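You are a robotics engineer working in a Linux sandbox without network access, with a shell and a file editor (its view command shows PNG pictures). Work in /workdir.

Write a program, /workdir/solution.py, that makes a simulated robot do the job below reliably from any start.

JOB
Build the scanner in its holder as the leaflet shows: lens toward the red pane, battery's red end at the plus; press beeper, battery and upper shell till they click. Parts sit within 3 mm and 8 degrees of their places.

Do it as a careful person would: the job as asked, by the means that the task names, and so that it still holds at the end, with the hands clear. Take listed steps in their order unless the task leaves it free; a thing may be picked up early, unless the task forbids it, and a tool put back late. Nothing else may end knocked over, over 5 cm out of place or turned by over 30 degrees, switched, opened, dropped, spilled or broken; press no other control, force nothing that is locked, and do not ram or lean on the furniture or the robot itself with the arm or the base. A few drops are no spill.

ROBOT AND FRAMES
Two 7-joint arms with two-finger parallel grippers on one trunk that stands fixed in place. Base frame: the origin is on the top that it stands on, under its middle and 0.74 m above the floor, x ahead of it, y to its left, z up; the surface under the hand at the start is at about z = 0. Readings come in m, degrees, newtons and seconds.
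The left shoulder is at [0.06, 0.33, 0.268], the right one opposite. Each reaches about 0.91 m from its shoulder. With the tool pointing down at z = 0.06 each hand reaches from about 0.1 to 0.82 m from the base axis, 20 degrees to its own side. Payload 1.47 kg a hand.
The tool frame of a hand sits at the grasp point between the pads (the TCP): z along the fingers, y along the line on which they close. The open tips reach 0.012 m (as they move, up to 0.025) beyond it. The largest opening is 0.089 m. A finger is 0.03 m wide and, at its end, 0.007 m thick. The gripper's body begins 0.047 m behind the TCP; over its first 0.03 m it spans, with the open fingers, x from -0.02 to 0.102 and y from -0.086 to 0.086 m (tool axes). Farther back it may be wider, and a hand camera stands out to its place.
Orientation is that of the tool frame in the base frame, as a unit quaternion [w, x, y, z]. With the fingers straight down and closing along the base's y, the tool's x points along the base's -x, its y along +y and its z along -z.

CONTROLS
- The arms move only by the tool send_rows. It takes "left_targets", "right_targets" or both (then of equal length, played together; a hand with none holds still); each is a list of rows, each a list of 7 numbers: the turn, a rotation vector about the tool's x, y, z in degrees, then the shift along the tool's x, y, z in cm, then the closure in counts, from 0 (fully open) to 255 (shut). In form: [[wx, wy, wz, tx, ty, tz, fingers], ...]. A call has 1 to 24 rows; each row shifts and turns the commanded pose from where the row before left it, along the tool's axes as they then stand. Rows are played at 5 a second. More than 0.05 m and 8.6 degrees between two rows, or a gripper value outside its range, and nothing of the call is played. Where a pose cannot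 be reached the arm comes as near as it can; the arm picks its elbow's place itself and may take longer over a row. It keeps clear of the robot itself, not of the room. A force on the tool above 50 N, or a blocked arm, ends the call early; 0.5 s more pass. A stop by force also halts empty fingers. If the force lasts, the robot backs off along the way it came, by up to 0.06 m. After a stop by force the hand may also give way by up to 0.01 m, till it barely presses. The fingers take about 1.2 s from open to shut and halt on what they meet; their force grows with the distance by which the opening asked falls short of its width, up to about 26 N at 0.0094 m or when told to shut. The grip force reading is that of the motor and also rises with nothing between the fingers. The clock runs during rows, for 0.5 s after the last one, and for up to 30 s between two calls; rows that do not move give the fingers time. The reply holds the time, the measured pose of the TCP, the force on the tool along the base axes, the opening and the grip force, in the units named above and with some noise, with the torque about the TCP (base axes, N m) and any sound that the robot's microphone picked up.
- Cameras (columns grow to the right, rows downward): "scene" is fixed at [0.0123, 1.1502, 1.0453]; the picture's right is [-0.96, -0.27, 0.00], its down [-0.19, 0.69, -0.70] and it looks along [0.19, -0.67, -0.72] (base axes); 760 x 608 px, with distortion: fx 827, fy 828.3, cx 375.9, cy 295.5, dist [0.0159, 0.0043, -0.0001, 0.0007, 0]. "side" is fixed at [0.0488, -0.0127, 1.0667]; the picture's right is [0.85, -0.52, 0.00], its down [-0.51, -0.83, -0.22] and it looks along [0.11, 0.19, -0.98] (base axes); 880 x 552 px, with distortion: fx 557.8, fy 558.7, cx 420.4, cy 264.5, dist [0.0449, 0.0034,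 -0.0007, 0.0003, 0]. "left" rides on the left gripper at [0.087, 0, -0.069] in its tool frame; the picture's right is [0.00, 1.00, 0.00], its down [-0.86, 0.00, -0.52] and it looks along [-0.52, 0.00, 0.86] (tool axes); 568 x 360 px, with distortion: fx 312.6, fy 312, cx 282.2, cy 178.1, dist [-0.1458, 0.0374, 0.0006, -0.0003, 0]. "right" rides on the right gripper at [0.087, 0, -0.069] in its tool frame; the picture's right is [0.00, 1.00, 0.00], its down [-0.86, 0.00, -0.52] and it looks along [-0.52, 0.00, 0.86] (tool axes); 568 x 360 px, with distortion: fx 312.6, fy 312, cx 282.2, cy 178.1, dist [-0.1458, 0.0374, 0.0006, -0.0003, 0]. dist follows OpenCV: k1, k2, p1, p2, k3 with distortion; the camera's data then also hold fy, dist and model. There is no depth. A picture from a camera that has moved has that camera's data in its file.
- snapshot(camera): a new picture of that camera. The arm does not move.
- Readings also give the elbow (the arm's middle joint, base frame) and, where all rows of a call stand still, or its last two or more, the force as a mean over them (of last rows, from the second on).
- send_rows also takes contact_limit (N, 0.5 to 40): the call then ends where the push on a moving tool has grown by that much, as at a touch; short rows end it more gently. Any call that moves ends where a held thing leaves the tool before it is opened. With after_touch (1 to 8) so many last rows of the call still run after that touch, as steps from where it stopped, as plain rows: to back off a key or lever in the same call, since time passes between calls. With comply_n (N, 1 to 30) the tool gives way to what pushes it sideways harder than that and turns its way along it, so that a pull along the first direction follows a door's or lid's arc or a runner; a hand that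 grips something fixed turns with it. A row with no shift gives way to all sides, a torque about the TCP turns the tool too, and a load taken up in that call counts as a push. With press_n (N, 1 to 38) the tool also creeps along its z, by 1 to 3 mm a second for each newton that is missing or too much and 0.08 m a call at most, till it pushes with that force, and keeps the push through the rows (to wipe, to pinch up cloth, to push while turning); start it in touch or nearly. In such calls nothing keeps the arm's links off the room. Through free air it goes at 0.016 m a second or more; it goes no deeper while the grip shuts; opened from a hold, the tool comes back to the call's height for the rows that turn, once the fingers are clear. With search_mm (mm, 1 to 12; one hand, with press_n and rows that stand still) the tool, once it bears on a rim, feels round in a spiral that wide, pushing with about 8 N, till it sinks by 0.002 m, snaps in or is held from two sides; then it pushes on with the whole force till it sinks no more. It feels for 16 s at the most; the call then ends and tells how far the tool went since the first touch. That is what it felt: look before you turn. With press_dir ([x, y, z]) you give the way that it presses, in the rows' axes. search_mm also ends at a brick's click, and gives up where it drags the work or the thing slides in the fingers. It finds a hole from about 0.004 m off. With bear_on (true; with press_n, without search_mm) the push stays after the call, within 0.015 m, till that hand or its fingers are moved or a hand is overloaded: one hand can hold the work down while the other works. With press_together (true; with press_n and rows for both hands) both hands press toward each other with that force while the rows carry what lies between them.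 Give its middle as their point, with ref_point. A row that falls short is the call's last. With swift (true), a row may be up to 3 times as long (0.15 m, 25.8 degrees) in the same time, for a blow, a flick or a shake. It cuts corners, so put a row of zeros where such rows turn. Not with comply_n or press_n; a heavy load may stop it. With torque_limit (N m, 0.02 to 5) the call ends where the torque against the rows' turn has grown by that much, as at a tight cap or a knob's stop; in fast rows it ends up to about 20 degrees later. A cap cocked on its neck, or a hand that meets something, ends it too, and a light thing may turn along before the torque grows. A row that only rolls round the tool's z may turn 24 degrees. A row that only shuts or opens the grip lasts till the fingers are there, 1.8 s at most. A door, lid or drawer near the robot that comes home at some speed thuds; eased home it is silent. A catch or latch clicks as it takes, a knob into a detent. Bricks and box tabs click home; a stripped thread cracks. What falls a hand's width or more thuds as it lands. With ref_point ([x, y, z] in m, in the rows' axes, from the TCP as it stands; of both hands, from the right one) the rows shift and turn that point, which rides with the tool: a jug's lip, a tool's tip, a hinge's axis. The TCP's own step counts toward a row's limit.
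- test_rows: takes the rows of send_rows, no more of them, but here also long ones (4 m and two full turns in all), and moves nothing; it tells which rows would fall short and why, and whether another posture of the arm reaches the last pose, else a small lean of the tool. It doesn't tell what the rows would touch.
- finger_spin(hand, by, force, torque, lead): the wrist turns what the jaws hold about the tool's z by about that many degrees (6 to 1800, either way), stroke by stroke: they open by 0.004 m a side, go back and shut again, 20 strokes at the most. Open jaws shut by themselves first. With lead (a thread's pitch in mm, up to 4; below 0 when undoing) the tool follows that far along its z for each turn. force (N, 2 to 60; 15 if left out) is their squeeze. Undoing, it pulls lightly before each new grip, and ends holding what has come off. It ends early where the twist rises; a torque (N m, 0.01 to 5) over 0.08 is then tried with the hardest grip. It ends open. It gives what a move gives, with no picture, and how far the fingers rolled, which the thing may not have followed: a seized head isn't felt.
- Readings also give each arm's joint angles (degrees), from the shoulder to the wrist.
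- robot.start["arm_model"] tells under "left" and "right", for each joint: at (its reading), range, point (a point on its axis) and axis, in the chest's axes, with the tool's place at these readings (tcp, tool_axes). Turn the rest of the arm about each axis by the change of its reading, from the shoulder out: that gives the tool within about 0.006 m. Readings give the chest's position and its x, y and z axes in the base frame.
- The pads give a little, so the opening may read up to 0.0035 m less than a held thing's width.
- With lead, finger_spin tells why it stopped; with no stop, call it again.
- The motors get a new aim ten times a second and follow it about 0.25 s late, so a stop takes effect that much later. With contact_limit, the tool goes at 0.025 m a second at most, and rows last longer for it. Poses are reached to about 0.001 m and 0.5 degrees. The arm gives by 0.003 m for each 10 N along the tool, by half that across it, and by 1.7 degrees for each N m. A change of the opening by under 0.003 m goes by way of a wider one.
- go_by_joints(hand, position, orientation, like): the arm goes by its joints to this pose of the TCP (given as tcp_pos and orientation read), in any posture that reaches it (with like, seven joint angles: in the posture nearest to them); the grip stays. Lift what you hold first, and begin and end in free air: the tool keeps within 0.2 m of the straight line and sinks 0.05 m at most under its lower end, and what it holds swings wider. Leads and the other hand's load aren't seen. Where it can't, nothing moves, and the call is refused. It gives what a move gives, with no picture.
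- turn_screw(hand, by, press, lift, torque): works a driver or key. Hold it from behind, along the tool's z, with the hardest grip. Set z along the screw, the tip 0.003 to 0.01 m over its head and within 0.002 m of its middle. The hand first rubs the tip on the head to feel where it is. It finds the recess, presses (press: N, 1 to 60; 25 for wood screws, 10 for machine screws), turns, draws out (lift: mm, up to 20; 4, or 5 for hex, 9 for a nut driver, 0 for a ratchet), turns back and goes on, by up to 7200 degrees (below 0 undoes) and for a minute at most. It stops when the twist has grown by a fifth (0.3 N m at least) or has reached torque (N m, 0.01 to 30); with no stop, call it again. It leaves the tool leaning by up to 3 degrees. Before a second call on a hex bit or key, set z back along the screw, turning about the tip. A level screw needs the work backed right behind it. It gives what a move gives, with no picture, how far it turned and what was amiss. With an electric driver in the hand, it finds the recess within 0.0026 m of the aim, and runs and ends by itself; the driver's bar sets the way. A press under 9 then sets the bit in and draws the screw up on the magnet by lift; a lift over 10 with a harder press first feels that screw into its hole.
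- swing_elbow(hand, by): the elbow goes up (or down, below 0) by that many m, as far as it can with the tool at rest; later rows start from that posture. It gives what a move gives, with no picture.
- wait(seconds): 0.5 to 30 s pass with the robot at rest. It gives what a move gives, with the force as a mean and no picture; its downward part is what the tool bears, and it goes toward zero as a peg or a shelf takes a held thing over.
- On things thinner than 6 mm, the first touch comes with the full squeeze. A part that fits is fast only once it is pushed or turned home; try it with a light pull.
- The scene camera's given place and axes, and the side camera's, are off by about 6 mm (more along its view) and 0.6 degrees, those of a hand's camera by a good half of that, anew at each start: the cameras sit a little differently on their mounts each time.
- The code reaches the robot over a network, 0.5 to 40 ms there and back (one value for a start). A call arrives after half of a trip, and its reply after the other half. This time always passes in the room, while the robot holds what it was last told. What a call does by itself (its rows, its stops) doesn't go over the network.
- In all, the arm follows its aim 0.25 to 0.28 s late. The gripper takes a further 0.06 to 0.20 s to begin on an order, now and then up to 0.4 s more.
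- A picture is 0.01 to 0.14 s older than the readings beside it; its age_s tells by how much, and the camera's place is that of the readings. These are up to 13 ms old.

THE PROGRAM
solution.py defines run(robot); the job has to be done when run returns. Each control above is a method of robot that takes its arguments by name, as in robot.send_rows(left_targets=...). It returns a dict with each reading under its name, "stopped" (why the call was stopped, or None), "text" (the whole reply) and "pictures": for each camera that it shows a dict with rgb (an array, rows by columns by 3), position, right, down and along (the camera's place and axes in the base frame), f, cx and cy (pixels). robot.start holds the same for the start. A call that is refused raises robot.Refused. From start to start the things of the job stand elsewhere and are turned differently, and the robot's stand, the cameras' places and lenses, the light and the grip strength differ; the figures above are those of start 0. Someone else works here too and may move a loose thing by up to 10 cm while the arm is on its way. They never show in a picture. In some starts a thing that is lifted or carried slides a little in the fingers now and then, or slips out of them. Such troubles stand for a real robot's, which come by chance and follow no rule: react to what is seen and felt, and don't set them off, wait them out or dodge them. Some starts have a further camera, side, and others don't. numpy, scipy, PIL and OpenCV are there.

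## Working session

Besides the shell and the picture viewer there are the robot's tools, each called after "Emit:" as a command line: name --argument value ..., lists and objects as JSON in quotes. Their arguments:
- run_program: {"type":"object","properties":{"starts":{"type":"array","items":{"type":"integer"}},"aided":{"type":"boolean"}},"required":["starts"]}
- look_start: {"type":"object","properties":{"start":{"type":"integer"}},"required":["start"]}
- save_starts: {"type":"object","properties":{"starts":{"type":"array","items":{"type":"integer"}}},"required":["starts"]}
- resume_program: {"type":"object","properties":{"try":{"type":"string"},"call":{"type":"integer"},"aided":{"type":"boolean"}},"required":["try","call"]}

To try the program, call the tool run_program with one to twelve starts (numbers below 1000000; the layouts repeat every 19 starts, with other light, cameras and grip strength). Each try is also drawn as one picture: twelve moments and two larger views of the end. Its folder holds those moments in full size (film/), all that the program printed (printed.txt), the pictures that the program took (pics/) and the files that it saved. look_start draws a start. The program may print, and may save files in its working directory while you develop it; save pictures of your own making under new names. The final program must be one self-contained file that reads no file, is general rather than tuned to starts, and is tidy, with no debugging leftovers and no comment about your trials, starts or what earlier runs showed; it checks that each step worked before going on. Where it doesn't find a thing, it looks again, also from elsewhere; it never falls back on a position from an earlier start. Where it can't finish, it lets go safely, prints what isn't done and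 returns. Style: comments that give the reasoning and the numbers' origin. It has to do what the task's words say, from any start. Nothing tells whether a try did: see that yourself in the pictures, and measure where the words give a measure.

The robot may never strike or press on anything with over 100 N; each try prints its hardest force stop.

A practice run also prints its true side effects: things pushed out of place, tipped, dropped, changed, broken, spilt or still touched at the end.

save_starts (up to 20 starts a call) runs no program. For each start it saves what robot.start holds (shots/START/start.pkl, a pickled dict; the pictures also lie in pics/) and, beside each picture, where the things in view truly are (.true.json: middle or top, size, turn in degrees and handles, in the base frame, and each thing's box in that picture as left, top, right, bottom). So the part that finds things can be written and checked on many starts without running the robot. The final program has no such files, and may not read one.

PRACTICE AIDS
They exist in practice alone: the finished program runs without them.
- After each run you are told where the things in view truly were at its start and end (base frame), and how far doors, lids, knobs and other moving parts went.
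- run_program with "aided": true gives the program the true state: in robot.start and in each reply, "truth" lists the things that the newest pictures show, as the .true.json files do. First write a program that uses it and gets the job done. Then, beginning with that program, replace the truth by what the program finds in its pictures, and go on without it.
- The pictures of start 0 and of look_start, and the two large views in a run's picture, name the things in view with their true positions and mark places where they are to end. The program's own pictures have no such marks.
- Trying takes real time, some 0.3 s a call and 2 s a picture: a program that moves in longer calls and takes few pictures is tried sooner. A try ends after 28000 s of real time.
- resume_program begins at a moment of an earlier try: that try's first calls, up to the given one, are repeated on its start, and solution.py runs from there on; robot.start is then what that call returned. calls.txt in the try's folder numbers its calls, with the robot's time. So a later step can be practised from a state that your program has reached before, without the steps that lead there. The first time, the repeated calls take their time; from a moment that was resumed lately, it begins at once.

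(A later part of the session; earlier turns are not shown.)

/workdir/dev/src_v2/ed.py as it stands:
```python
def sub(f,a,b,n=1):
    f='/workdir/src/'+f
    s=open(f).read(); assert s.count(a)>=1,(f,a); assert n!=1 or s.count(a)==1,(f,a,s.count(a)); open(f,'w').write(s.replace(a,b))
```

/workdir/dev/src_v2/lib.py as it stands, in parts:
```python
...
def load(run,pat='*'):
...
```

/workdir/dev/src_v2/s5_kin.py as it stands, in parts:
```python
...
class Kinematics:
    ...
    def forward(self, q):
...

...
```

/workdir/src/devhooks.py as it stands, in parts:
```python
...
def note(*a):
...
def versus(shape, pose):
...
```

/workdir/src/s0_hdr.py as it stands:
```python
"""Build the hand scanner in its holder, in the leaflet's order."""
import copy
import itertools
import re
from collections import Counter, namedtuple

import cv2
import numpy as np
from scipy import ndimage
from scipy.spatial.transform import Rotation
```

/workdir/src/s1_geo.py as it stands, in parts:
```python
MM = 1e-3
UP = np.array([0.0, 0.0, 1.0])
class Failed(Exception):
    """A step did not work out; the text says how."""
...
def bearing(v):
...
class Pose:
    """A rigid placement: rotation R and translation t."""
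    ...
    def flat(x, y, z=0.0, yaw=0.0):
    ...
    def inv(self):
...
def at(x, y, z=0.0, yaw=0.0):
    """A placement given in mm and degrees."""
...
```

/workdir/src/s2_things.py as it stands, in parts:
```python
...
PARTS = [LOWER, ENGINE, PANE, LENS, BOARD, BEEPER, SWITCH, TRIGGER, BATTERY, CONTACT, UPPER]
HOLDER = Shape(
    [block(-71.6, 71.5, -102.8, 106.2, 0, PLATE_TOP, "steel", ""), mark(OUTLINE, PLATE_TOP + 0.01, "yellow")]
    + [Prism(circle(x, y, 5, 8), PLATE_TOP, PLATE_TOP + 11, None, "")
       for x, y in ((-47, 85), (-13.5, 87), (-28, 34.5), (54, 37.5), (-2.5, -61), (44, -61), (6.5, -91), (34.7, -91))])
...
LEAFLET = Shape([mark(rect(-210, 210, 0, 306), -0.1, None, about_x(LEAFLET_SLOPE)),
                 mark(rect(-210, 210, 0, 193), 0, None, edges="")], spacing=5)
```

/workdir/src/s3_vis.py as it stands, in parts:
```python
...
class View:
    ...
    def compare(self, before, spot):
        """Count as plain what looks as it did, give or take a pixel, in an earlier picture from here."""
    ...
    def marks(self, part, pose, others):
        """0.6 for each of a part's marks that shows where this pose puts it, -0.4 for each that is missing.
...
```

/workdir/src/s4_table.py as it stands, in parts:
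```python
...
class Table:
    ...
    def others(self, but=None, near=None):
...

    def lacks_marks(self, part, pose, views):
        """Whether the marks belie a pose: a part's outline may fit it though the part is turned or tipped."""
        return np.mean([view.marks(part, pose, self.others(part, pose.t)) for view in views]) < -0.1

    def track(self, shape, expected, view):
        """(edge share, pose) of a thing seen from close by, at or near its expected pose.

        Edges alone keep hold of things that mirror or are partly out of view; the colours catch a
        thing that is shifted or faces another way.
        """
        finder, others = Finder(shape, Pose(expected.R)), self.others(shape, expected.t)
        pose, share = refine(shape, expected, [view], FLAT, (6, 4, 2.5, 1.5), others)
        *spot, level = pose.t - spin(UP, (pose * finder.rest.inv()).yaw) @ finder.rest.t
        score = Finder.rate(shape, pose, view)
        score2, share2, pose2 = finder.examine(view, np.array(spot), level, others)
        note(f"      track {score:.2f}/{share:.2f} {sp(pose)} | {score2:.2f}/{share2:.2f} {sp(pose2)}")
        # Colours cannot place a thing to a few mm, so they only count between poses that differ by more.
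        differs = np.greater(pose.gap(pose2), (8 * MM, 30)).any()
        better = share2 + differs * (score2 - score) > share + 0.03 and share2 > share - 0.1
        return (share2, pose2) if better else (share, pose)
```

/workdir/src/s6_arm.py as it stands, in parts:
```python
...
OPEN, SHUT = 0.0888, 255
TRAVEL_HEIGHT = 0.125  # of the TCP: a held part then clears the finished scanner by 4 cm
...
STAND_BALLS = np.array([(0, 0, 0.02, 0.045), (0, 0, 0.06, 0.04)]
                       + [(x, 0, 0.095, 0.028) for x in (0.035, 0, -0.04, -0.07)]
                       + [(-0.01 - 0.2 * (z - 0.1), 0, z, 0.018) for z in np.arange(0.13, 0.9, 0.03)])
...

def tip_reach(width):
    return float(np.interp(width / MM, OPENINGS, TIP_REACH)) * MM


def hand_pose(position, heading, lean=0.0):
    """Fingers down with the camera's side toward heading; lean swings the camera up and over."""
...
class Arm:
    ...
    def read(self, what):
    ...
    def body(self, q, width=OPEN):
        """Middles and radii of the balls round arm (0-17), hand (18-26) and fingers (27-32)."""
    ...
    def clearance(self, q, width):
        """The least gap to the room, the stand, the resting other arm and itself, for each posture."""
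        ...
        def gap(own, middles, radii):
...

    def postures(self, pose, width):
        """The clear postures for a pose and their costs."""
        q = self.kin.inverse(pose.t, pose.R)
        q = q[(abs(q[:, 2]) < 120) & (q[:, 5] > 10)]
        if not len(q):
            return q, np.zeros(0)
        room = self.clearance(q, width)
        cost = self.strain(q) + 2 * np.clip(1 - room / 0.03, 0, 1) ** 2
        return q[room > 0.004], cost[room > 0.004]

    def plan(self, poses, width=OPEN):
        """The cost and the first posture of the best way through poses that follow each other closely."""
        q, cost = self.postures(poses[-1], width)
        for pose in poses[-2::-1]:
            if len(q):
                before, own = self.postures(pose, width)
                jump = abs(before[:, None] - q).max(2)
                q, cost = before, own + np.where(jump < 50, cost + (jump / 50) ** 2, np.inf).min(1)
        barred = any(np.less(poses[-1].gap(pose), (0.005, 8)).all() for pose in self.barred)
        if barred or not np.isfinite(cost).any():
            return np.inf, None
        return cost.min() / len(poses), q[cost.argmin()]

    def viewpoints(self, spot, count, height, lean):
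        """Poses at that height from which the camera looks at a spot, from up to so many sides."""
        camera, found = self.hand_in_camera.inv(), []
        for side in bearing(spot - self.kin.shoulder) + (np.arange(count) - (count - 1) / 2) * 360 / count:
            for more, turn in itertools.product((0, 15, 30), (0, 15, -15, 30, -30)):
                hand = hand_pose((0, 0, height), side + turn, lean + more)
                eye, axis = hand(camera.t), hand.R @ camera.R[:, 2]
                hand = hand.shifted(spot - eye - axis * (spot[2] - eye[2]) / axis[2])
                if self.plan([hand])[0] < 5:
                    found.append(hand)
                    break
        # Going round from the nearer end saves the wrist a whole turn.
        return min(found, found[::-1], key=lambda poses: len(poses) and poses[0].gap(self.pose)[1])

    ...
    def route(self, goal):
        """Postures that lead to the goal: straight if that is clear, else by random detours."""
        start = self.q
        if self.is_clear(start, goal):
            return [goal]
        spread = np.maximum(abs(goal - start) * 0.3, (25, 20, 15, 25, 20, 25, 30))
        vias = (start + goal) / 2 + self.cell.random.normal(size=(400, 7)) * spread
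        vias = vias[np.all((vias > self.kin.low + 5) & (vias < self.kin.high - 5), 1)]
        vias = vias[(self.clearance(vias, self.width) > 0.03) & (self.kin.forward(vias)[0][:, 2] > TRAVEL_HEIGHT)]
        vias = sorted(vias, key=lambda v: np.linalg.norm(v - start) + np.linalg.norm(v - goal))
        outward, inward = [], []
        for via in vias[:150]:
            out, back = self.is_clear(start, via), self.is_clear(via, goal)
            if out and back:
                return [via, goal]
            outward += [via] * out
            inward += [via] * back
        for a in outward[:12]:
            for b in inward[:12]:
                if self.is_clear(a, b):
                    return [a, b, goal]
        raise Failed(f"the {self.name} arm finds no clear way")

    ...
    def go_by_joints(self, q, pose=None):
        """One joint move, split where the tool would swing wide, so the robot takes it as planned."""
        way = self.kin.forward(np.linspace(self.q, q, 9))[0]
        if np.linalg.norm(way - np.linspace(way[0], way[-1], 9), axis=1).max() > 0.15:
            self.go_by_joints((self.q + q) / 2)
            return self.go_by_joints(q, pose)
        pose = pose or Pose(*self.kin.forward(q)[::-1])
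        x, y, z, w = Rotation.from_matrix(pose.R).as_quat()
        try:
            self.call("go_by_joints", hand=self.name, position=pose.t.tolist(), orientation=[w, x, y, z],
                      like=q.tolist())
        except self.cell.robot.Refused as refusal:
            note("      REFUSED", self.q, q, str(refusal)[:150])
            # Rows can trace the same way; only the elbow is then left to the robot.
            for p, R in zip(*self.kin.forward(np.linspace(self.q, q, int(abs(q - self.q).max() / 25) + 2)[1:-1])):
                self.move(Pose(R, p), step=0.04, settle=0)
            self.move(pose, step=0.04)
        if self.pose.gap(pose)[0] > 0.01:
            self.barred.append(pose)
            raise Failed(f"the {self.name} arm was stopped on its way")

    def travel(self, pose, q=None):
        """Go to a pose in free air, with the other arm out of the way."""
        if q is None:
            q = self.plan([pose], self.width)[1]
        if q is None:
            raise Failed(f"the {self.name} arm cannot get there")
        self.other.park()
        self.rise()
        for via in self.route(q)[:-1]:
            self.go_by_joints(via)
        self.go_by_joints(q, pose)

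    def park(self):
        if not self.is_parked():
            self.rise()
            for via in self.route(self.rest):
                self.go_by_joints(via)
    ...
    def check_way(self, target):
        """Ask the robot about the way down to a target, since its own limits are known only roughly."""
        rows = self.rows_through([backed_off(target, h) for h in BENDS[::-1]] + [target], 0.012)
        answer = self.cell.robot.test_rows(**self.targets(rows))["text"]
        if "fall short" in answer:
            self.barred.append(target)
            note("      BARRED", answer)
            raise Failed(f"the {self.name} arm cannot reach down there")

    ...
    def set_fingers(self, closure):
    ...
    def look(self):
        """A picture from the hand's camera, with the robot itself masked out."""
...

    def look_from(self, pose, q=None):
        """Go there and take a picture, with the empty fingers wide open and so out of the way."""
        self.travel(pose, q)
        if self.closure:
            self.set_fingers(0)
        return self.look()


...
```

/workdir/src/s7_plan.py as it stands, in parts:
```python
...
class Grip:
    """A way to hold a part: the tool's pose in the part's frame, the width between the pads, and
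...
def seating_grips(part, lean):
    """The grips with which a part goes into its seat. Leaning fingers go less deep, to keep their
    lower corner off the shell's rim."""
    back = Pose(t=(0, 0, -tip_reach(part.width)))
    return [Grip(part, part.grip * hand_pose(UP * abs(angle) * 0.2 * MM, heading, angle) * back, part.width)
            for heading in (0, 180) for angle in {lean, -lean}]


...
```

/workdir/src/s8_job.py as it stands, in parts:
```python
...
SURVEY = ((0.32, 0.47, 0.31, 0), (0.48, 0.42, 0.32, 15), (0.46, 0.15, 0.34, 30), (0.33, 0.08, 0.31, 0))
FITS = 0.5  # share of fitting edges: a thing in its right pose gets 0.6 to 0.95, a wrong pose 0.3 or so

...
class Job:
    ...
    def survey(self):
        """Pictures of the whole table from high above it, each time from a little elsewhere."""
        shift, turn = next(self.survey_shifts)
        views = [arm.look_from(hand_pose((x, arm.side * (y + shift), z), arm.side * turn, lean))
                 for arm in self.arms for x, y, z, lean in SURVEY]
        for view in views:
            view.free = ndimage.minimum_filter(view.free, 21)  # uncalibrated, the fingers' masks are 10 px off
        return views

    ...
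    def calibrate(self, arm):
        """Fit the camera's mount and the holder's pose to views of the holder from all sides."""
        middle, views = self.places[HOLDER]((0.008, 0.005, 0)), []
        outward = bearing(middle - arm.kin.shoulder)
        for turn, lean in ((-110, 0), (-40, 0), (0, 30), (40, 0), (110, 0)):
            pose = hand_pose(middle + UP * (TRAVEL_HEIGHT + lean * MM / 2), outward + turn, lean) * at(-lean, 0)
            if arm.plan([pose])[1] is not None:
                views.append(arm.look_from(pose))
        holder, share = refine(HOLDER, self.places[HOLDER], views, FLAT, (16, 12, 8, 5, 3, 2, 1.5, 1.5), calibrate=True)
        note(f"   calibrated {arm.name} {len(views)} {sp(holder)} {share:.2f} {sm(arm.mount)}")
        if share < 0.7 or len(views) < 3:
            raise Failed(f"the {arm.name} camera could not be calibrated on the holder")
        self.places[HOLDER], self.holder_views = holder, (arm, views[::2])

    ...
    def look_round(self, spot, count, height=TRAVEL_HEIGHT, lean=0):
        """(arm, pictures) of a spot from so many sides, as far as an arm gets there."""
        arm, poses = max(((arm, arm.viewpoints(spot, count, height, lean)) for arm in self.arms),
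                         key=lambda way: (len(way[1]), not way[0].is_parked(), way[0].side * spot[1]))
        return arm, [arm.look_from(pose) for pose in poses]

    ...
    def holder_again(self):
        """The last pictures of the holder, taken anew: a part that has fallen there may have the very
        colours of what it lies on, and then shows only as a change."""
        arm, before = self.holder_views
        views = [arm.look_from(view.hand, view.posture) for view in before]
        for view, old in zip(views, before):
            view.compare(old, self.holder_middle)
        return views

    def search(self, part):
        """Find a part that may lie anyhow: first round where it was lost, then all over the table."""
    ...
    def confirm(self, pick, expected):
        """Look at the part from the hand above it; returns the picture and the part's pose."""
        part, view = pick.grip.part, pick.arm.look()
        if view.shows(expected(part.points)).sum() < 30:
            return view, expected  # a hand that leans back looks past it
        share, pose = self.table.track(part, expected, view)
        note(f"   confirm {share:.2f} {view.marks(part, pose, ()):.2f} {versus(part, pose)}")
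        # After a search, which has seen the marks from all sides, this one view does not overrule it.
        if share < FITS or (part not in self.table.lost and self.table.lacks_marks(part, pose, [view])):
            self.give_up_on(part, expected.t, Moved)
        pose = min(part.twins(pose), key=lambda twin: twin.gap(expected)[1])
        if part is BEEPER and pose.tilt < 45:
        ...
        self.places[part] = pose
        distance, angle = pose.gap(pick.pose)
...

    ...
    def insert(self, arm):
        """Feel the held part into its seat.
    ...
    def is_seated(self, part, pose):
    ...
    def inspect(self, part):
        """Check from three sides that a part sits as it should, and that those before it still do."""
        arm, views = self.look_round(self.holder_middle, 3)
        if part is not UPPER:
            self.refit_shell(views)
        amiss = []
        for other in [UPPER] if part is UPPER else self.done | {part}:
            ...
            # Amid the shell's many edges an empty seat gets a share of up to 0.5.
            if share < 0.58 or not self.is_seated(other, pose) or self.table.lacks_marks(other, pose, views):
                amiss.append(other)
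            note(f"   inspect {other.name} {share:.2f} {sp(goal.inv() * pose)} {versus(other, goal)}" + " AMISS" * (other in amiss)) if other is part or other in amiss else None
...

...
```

```bash
cd /workdir; python3 lg.py 034 | cut -c1-900; sed -n '/===== beeper/,$p' runs/034_start42/log.txt | cut -c1-260 | grep -v "fit \|pic " | head -50
```

```text
## 034_start38
  lamp lens call 133: probes 0 hold 0.66 slide -0.4 w 14.4 true [-0.29 -0.74 -1. ] tilt 4
  circuit board call 162: probes 1 call 180 send_rows stopped in row 2 (left hand): it sank and bears again, or is held from two sides; the commanded pose is now th ['the left tool went
  trigger call 251: probes 1 call 268 send_rows stopped in row 2 (left hand): it sank and bears again, or is held from two sides; the commanded pose is now th ['the left tool went
  upper shell call 344: probes 2 358 left | Trying again: the upper shell slipped out of the fingers. | search upper shell at [364.68 578.62 14.06] views 4 1.65 [433.8 562.62 -0. ] yaw -119.8 tilt 0.0 <err [-0.06 0.76 -0.45] yaw 0.2 t | The scanner is built.
## 034_start40
  scan engine call 83: probes 0 relay | moved
  trigger call 277: probes 1 call 295 send_rows stopped in row 2 (right hand): it sank and bears again, or is held from two sides; the commanded pose is now t ['the right tool wen
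  upper shell call 369: probes 1 The scanner is built.
## 034_start41
  : probes 0 REFUSED
  lower shell call 54: probes 1 hold 0.59 slide 2.4 w 36.2 true [-1.06 0.55 2.23] tilt 3
  red pane call 113: probes 1 call 132 send_rows stopped in row 2 (left hand): it sank and bears again, or is held from two sides; the commanded pose is now th ['the left tool went
  lamp lens call 143: probes 1 call 161 send_rows stopped in row 2 (left hand): it sank and bears again, or is held from two sides; the commanded pose is now th ['the left tool went
  beeper call 202: probes 0 Trying again: the fingers did not get a proper hold of the beeper. | search beeper at [ 212.5 -304.5 3.5] views 4 2.01 [ 212.73 -305.91 -0. ] yaw 26.6 tilt 0.0 <err [0.73 0.09 0.05] yaw -10.4 tilt 0> | Trying again: the fingers did not get a proper hold of the beeper. | search beeper at [ 212.5 -308. 3.5] views 4 1.91 [ 212.21 -307.98 -0. ] yaw 116.3 tilt 0.0 <err [0.21 0.02 0.05] yaw -9.7 tilt 0> | Trying again: the fingers did not get a proper hold of the beeper. | call 283 send_rows ['heard: thud'] | REFUSED | Trying again: the left arm was stopped on its way. | REFUSED | Trying again: the left arm was stopped on its way. | REFUSED | Trying again: the left arm was stopped on its way. | REFUSED | Trying again: the left arm was stopped on its way. | REFUSED | Trying again: the left arm was stopped on its way. | REFUSED | Stopped: the left arm was stopped on i
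## 034_start42
  scan engine call 80: probes 0 94 left | Trying again: the scan engine slipped out of the fingers. | search scan engine at [113.29 -9.77 7.1 ] views 4 1.18 [135.58 -11.52 10.75] yaw -123.4 tilt 90.0 <err [ 0.5 0.78 -0.25] yaw -1.4  | relay | moved | relay | moved | confirm 0.50 0.60 <err [0.28 0.5 0.05] yaw -0.3 tilt 0> | moved | search scan engine at [351.13 185.47 7.1 ] views 4 1.52 [350.78 182.21 -0. ] yaw -30.2 tilt 0.0 <err [-0.44 -0.66 0.05] yaw 0.8 ti | confirm 0.51 0.60 <err [0.59 0.68 0.05] yaw 2.4 tilt 0>
  lamp lens call 239: probes 1 call 259 send_rows stopped in row 2 (left hand): it sank and bears again, or is held from two sides; the commanded pose is now th ['the left tool went
  beeper call 298: probes 0 Trying again: the fingers did not get a proper hold of the beeper. | REFUSED | REFUSED | Trying again: the left arm was stopped on its way. | REFUSED | Trying again: the left arm was stopped on its way. | REFUSED | Trying again: the left arm was stopped on its way. | REFUSED | Trying again: the left arm was stopped on its way. | REFUSED | Trying again: the left arm was stopped on its way. | REFUSED | Stopped: the left arm was stopped on its way. | Not fitted: beeper, trigger switch, trigger, battery, contact plate, upper shell.
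## 034_start43
  : probes 0 REFUSED
  circuit board call 169: probes 0 relay | moved | hold 0.79 slide 2.5 w 13.8 true [ 0.53 -0.17 2.62] tilt 0
  beeper call 214: probes 0 call 226 go_by_joints stopped (left hand): the held thing left the tool; the commanded pose is now the measured one ['heard: thud'] | Trying again: the beeper slipped out of the fingers. | search beeper at [ 338.5 -245. 3.5] views 4 1.40 [ 346.84 -246.23 5.45] yaw -26.3 tilt 90.0 <err [-0.37 -0.66 -0.55] yaw -0.3 tilt | relay | moved
  battery call 352: probes 1 call 373 send_rows stopped in row 2 (left hand): it sank and bears again, or is held from two sides; the commanded pose is now th ['the left tool went
  upper shell call 417: probes 2 The scanner is built.
## 034_start44
  red pane call 109: probes 1 call 127 send_rows stopped in row 2 (left hand): it sank and bears again, or is held from two sides; the commanded pose is now th ['the left tool went
  lamp lens call 138: probes 0 hold 0.71 slide -1.3 w 14.4 true [-0.95 -0.01 -0.4 ] tilt 3
  contact plate call 325: probes 1 call 343 send_rows stopped in row 2 (right hand): it sank and bears again, or is held from two sides; the commanded pose is now t ['the right tool wen
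  upper shell call 354: probes 3 confirm 0.39 0.00 <err [-6.28 2.39 -0.45] yaw 0.7 tilt 0> | moved | search upper shell at [ 62.46 515.36 14.06] views 4 1.26 [129.52 522.37 -0. ] yaw -98.9 tilt 0.0 <err [-0.4 0.56 -0.45] yaw -0.9 t | relay | moved | The scanner is built.
===== beeper call 298 clock 484.6 cpu 79
   direct left 0.2 1.6 spare 0.016
      track 0.76/0.86 [ 162.07 -200.91   -0.  ] yaw 44.9 tilt 0.0 | 0.77/0.87 [ 162.01 -200.77   -0.  ] yaw 22.1 tilt 0.0
   confirm 0.86 0.60 <err [1.07 0.09 0.05] yaw 6.9 tilt 0>
      track 0.78/0.82 [ 162.8  -200.97   -0.  ] yaw 28.8 tilt 0.0 | 0.79/0.80 [ 162.79 -200.97   -0.  ] yaw 14.9 tilt 0.0
   confirm 0.82 0.60 <err [1.8  0.03 0.05] yaw -9.2 tilt 0>
   both <err [1.4  0.01 0.05] yaw -6.1 tilt 0>
   shut 0.0 of 11.0 [ 0.7  -0.69  0.62] False
Trying again: the fingers did not get a proper hold of the beeper.
      REFUSED [ 53.6  10.1   9.2 110.9  -6.8  68.8  92.7] [ 67.55  14.07  12.29 100.35 -12.21  71.43 125.  ] it found no way there; nothing moved
      REFUSED [ 68.7  11.5 -14.8  96.7  -1.2  61.6 -51.6] [  62.34   17.15    6.2    98.51   24.09   71.02 -110.  ] it found no way there; nothing moved
Trying again: the left arm was stopped on its way.
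      REFUSED [  67.7   15.9   -1.9   98.8   22.6   69.7 -103.8] [  62.34   17.15    6.2    98.51   24.09   71.02 -110.  ] it found no way there; nothing moved
Trying again: the left arm was stopped on its way.
      REFUSED [  67.7   15.9   -1.9   98.8   22.6   69.7 -103.8] [  62.34   17.15    6.2    98.51   24.09   71.02 -110.  ] it found no way there; nothing moved
Trying again: the left arm was stopped on its way.
      REFUSED [  67.7   15.9   -1.9   98.8   22.6   69.7 -103.8] [  62.34   17.15    6.2    98.51   24.09   71.02 -110.  ] it found no way there; nothing moved
Trying again: the left arm was stopped on its way.
      REFUSED [  67.7   15.9   -1.9   98.8   22.6   69.7 -103.8] [  62.34   17.15    6.2    98.51   24.09   71.02 -110.  ] it found no way there; nothing moved
Trying again: the left arm was stopped on its way.
      REFUSED [  67.7   15.9   -1.9   98.8   22.6   69.7 -103.8] [  62.34   17.15    6.2    98.51   24.09   71.02 -110.  ] it found no way there; nothing moved
Stopped: the left arm was stopped on its way.
Not fitted: beeper, trigger switch, trigger, battery, contact plate, upper shell.
END clock cpu 82
```

```bash
cd /workdir/src; cat > t27.py <<'E'
from lib import *
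import lib,re
class R:
    Refused=KeyError
    def __init__(s,n): s.start=pickle.load(open(f'/workdir/shots/{n}/start.pkl','rb'))
job=Job(R(4));job.places[LEAFLET]=Pose.flat(2,0,0,-90)
for arm in job.arms: arm.rest=arm.plan([hand_pose((0.26,0.53*arm.side,0.25),45*arm.side)])[1]
seen=set()
for f in sorted(glob.glob('/workdir/runs/*/log.txt')):
    for l in open(f):
        m=re.search(r'REFUSED \[(.*?)\] \[(.*?)\] (.*)',l)
        if not m or m[2] in seen: continue
        seen.add(m[2]);a,b=(np.array(x.split(),float) for x in m.groups()[:2])
        for arm in job.arms:
            p=arm.kin.forward(b)[0]
            if p[0]<0.0 or abs(p[1])>.7 or arm.clearance(b[None],OPEN)[0]<-0.01: continue
            out=[]
            for q in (a,b):
                c,r=arm.body(q);g=np.linalg.norm(c[6:,None]-STAND_BALLS[:,:3],axis=-1)-r[6:,None]-STAND_BALLS[:,3];i,j=np.unravel_index(g.argmin(),g.shape)
                out.append(f"{arm.kin.forward(q)[0]} clr {arm.clearance(q[None],OPEN)[0]*1000:.0f} stand {g.min()*1000:.0f} ball {i+6} z {STAND_BALLS[j,2]:.2f}")
            print(f[14:25],arm.name,b,' -> '.join(out),m[3][:30])
E
python3 t27.py | cut -c1-250;  sed -n '/===== beeper/,$p' ../runs/034_start41/log.txt | cut -c1-200 | grep "direct\|shut"
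```

```text
025_start35 left [ 62.86  -2.32 -63.83 121.56  21.01  52.03  76.13] [0.47 0.34 0.13] clr 165 stand 165 ball 9 z 0.43 -> [0.55 0.28 0.23] clr 87 stand 285 ball 6 z 0.34 it found no way there; nothing
025_start35 right [ 62.86  -2.32 -63.83 121.56  21.01  52.03  76.13] [ 0.47 -0.34  0.13] clr 165 stand 165 ball 10 z 0.43 -> [ 0.55 -0.28  0.23] clr 87 stand 285 ball 6 z 0.34 it found no way there; nothing
025_start35 left [ 66.64  54.11   3.27  51.32  -6.98  85.89 -20.  ] [ 0.27 -0.38  0.12] clr 29 stand 116 ball 9 z 0.34 -> [ 0.32 -0.26  0.12] clr 75 stand 131 ball 9 z 0.37 it found no way there; nothing
025_start35 right [ 66.64  54.11   3.27  51.32  -6.98  85.89 -20.  ] [0.27 0.38 0.12] clr 29 stand 117 ball 10 z 0.34 -> [0.32 0.26 0.12] clr 75 stand 131 ball 10 z 0.37 it found no way there; nothing
026_start19 left [ 127.28    6.83  -50.72  140.5   144.27   24.22 -150.  ] [ 0.3  -0.11  0.13] clr 139 stand 200 ball 9 z 0.52 -> [ 0.17 -0.16  0.13] clr 70 stand 94 ball 26 z 0.10 it found no way there; nothing
026_start19 right [ 127.28    6.83  -50.72  140.5   144.27   24.22 -150.  ] [0.3  0.11 0.13] clr 139 stand 200 ball 10 z 0.52 -> [0.17 0.16 0.13] clr 70 stand 94 ball 26 z 0.10 it found no way there; nothing
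031_start19 left [-41.5  -80.14  46.35 173.57  55.58  91.48  55.  ] [0.29 0.24 0.13] clr 109 stand 255 ball 9 z 0.55 -> [0.25 0.27 0.13] clr 6 stand 33 ball 9 z 0.34 it found no way there; nothing
031_start19 right [-41.5  -80.14  46.35 173.57  55.58  91.48  55.  ] [ 0.29 -0.24  0.13] clr 109 stand 255 ball 10 z 0.55 -> [ 0.25 -0.27  0.13] clr 6 stand 33 ball 10 z 0.34 it found no way there; nothing
034_start41 left [  9.13 -37.77  55.45 168.05  80.11  21.43 -55.  ] [0.31 0.05 0.12] clr 164 stand 215 ball 26 z 0.10 -> [0.29 0.07 0.12] clr 21 stand 155 ball 13 z 0.40 it found no way there; nothing
034_start41 right [  9.13 -37.77  55.45 168.05  80.11  21.43 -55.  ] [ 0.31 -0.05  0.12] clr 164 stand 215 ball 26 z 0.10 -> [ 0.29 -0.07  0.12] clr 21 stand 155 ball 13 z 0.40 it found no way there; nothing
034_start41 left [  67.76   55.15    5.42   50.18    7.27   88.5  -140.  ] [ 0.46 -0.28  0.27] clr 159 stand 214 ball 9 z 0.37 -> [ 0.23 -0.29  0.12] clr 4 stand 124 ball 9 z 0.37 it found no way there; nothing
034_start41 right [  67.76   55.15    5.42   50.18    7.27   88.5  -140.  ] [0.46 0.28 0.27] clr 159 stand 214 ball 10 z 0.37 -> [0.23 0.29 0.12] clr 4 stand 124 ball 10 z 0.37 it found no way there; nothing
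034_start41 left [  67.71   55.42    5.47   49.71    7.21   88.71 -140.  ] [ 0.49 -0.29  0.16] clr 145 stand 219 ball 9 z 0.37 -> [ 0.23 -0.29  0.12] clr 5 stand 124 ball 9 z 0.37 it found no way there; nothing
034_start41 right [  67.71   55.42    5.47   49.71    7.21   88.71 -140.  ] [0.49 0.29 0.16] clr 145 stand 219 ball 10 z 0.37 -> [0.23 0.29 0.12] clr 5 stand 124 ball 10 z 0.37 it found no way there; nothing
034_start42 left [ 67.55  14.07  12.29 100.35 -12.21  71.43 125.  ] [ 0.3  -0.08  0.18] clr 134 stand 209 ball 32 z 0.10 -> [ 0.2  -0.17  0.22] clr 5 stand 158 ball 13 z 0.49 it found no way there; nothing
034_start42 right [ 67.55  14.07  12.29 100.35 -12.21  71.43 125.  ] [0.3  0.08 0.18] clr 134 stand 209 ball 29 z 0.10 -> [0.2  0.17 0.22] clr 5 stand 158 ball 13 z 0.49 it found no way there; nothing
034_start42 left [  62.34   17.15    6.2    98.51   24.09   71.02 -110.  ] [ 0.4  -0.14  0.29] clr 199 stand 201 ball 9 z 0.52 -> [ 0.18 -0.2   0.22] clr 13 stand 183 ball 29 z 0.10 it found no way there; nothing
034_start42 right [  62.34   17.15    6.2    98.51   24.09   71.02 -110.  ] [0.4  0.14 0.29] clr 199 stand 201 ball 10 z 0.52 -> [0.18 0.2  0.22] clr 13 stand 183 ball 32 z 0.10 it found no way there; nothing
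034_start43 left [ 33.81 -36.79  40.21 174.04  67.95  14.59 -45.  ] [0.26 0.04 0.13] clr 133 stand 133 ball 27 z 0.10 -> [0.25 0.06 0.13] clr 4 stand 116 ball 27 z 0.10 it found no way there; nothing
034_start43 right [ 33.81 -36.79  40.21 174.04  67.95  14.59 -45.  ] [ 0.26 -0.04  0.13] clr 133 stand 133 ball 30 z 0.10 -> [ 0.25 -0.06  0.12] clr 4 stand 116 ball 30 z 0.10 it found no way there; nothing
   direct left 0.3 1.5 spare 0.016
   shut 0.2 of 11.0 [ 1.09 -2.07  2.22] False
   direct left 0.3 1.5 spare 0.016
   shut 0.3 of 11.0 [ 0.58 -1.02  0.82] False
   direct left 0.5 1.5 spare 0.016
   shut 0.0 of 11.0 [-0.21 -0.38  0.92] False
```

```bash
cat > /tmp/e.py <<'E'
from ed import sub
A,J,P='s6_arm.py','s8_job.py','s7_plan.py'
sub(A,'''def tip_reach(width):''','''class Blocked(Failed):
    """An arm did not get to where it was sent."""


def tip_reach(width):''')
sub(A,'''    def postures(self, pose, width):
        """The clear postures for a pose and their costs."""''','''    def postures(self, pose, width, margin):
        """The postures for a pose that are clear by a margin, and their costs."""''')
sub(A,'return q[room > 0.004], cost[room > 0.004]','return q[room > margin], cost[room > margin]')
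sub(A,'def plan(self, poses, width=OPEN):','def plan(self, poses, width=OPEN, margin=0.004):')
sub(A,'self.postures(poses[-1], width)','self.postures(poses[-1], width, margin)')
sub(A,'self.postures(pose, width)\n','self.postures(pose, width, margin)\n')
sub(A,'''np.less(poses[-1].gap(pose), (0.005, 8)).all() for pose in self.barred)''','''np.less(poses[i].gap(pose), (0.005, 8)).all() for pose in self.barred for i in (0, -1))''')
sub(A,'if self.plan([hand])[0] < 5:','if self.plan([hand], margin=0.02)[0] < 5:')
sub(A,'raise Failed(f"the {self.name} arm finds no clear way")','raise Blocked(f"the {self.name} arm finds no clear way")')
sub(A,'''            self.barred.append(pose)
            raise Failed(f"the {self.name} arm was stopped on its way")

    def travel''','''            raise Blocked(f"the {self.name} arm was stopped on its way")

    def travel''')
sub(A,'raise Failed(f"the {self.name} arm was stopped on its way")','raise Blocked(f"the {self.name} arm was stopped on its way")')
sub(A,'raise Failed(f"the {self.name} arm cannot get there")','raise Blocked(f"the {self.name} arm cannot get there")')
sub(A,'raise Failed(f"the {self.name} arm cannot reach down there")','raise Blocked(f"the {self.name} arm cannot reach down there")')
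sub(A,'''        for via in self.route(q)[:-1]:
            self.go_by_joints(via)
        self.go_by_joints(q, pose)
''','''        try:
            for via in self.route(q)[:-1]:
                self.go_by_joints(via)
            self.go_by_joints(q, pose)
        except Blocked:
            self.barred.append(pose)
            raise
''')
sub(A,'''    def look_from(self, pose, q=None):
        """Go there and take a picture, with the empty fingers wide open and so out of the way."""
        self.travel(pose, q)
        if self.closure:
            self.set_fingers(0)
        return self.look()
''','''    def look_from(self, poses, postures=()):
        """Pictures from those poses that the arm gets to, with the empty fingers wide open and so out of the way."""
        views = []
        for pose, q in itertools.zip_longest(poses, postures):
            with contextlib.suppress(Blocked):
                self.travel(pose, q)
                if self.closure:
                    self.set_fingers(0)
                views.append(self.look())
        note(f"      look {len(views)} of {len(poses)}") if len(views) < len(poses) else None
        return views
''')
sub('s0_hdr.py','import copy','import contextlib\nimport copy')
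sub(J,'''        views = [arm.look_from(hand_pose((x, arm.side * (y + shift), z), arm.side * turn, lean))
                 for arm in self.arms for x, y, z, lean in SURVEY]
''','''        views = [view for arm in self.arms for view in arm.look_from(
            [hand_pose((x, arm.side * (y + shift), z), arm.side * turn, lean) for x, y, z, lean in SURVEY])]
''')
sub(J,'''        middle, views = self.places[HOLDER]((0.008, 0.005, 0)), []
        outward = bearing(middle - arm.kin.shoulder)
        for turn, lean in ((-110, 0), (-40, 0), (0, 30), (40, 0), (110, 0)):
            pose = hand_pose(middle + UP * (TRAVEL_HEIGHT + lean * MM / 2), outward + turn, lean) * at(-lean, 0)
            if arm.plan([pose])[1] is not None:
                views.append(arm.look_from(pose))
''','''        middle = self.places[HOLDER]((0.008, 0.005, TRAVEL_HEIGHT))
        outward = bearing(middle - arm.kin.shoulder)
        views = arm.look_from([hand_pose(middle + UP * lean * MM / 2, outward + turn, lean) * at(-lean, 0)
                               for turn, lean in ((-110, 0), (-40, 0), (0, 30), (40, 0), (110, 0))])
        if len(views) < 3:
            raise Failed(f"the {arm.name} hand does not get round the holder")
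''')
sub(J,'if share < 0.7 or len(views) < 3:','if share < 0.7:')
sub(J,'return arm, [arm.look_from(pose) for pose in poses]','return arm, arm.look_from(poses)')
sub(J,'''        views = [arm.look_from(view.hand, view.posture) for view in before]
        for view, old in zip(views, before):
            view.compare(old, self.holder_middle)
''','''        views = arm.look_from([view.hand for view in before], [view.posture for view in before])
        for view in views:
            view.compare(min(before, key=lambda old: old.hand.gap(view.hand)[1]), self.holder_middle)
''')
sub(J,'''        arm, views = self.look_round(self.holder_middle, 3)
''','''        arm, views = self.look_round(self.holder_middle, 3)
        if len(views) < 2:
            raise Failed("neither hand gets round the holder")
''')
sub(J,'''        note(f"   confirm {share:.2f} {view.marks(part, pose, ()):.2f} {versus(part, pose)}")
        # After a search, which has seen the marks from all sides, this one view does not overrule it.
        if share < FITS or (part not in self.table.lost and self.table.lacks_marks(part, pose, [view])):
''','''        marks = view.marks(part, pose, self.table.others(part, pose.t))
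        note(f"   confirm {share:.2f} {marks:.2f} {versus(part, pose)}")
        # Marks make up for the faint edges of a mirroring part. Their lack in this one view does not
        # overrule a search, which has seen them from all sides.
        if share + 0.2 * max(marks, 0) < FITS or (marks < NO_MARKS and part not in self.table.lost):
''')
sub(J,'''            if share < 0.58 or not self.is_seated(other, pose) or self.table.lacks_marks(other, pose, views):
''','''            marks = np.mean([view.marks(other, pose, self.table.others(other, pose.t)) for view in views])
            if share < 0.58 or marks < NO_MARKS or not self.is_seated(other, pose):
''')
sub(J,'''FITS = 0.5 ''','''NO_MARKS = -0.1  # marks rated lower belie a pose: a part's outline may fit it though the part is turned
FITS = 0.5 ''')
s=open('/workdir/src/s4_table.py').read()
a=s.index('    def lacks_marks'); b=s.index('    def track')
open('/workdir/src/s4_table.py','w').write(s[:a]+s[b:])
sub(P,'''    lower corner off the shell's rim."""
    back = Pose(t=(0, 0, -tip_reach(part.width)))
    return [Grip(part, part.grip * hand_pose(UP * abs(angle) * 0.2 * MM, heading, angle) * back, part.width)
            for heading in (0, 180) for angle in {lean, -lean}]
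''','''    lower corner off the shell's rim, but the pads still have to take 4 mm of the part."""
    grips = []
    for heading, angle in itertools.product((0, 180), {lean, -lean}):
        tips = part.grip * hand_pose(UP * lean * 0.2 * MM, heading, angle)
        x, y, z = tips.inv()(part.points).T
        if z[(abs(x) < 15 * MM) & (abs(abs(y) - part.width / 2) < 0.8 * MM)].min() < -4 * MM:
            grips.append(Grip(part, tips * Pose(t=(0, 0, -tip_reach(part.width))), part.width))
    return grips
''')
E
cd /workdir/src; python3 - < /tmp/e.py && ./mk.sh dev && grep -n "look_from\|lacks_marks" *.py | grep -v "^s[68]"; python3 - <<'E'
import sys;sys.path.insert(0,'/workdir/src')
from lib import *
for part in PARTS:
    out=[]
    for lean in (0,12):
      for h,a in itertools.product((0,180),{lean,-lean}):
        tips = part.grip * hand_pose(UP * lean * 0.2 * MM, h, a);x, y, z = tips.inv()(part.points).T
        out.append(round(1000*z[(abs(x) < 15 * MM) & (abs(abs(y) - part.width / 2) < 0.8 * MM)].min(),1))
    print(part.name,np.array(out),len(seating_grips(part,12)))
E
```

```text
2179 ../solution.py
t15.py:5:    if not name or v.d['caller'] not in('look_from','confirm','pick'): continue
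t19.py:6:    V=[v for v in load(run,part.name.replace(' ','')) if v.d['caller']=='look_from'][-3:]
t20.py:14:    V=[v for v in A if v.d['caller']=='look_from'][-3:]
lower shell [-11.6 -11.6 -12.4 -12.6 -12.6 -12.4] 4
scan engine [-8.1 -8.1 -7.7 -7.7 -7.7 -7.7] 4
red pane [-8.  -8.  -6.7 -5.  -5.  -6.7] 4
lamp lens [-8.  -8.  -5.9 -5.9 -5.9 -5.9] 4
circuit board [-7.  -7.  -5.5 -6.7 -6.7 -5.5] 4
beeper [-5.5 -5.5 -5.  -2.1 -2.1 -5. ] 2
trigger switch [-7.  -7.  -6.6 -5.3 -5.3 -6.6] 4
trigger [-8.  -8.  -4.1 -7.6 -7.6 -4.1] 4
battery [-5.3 -5.3 -6.  -6.2 -6.2 -6. ] 4
contact plate [-8.  -8.  -5.  -6.7 -6.7 -5. ] 4
upper shell [-10.5 -10.5 -11.3 -11.5 -11.5 -11.3] 4
```

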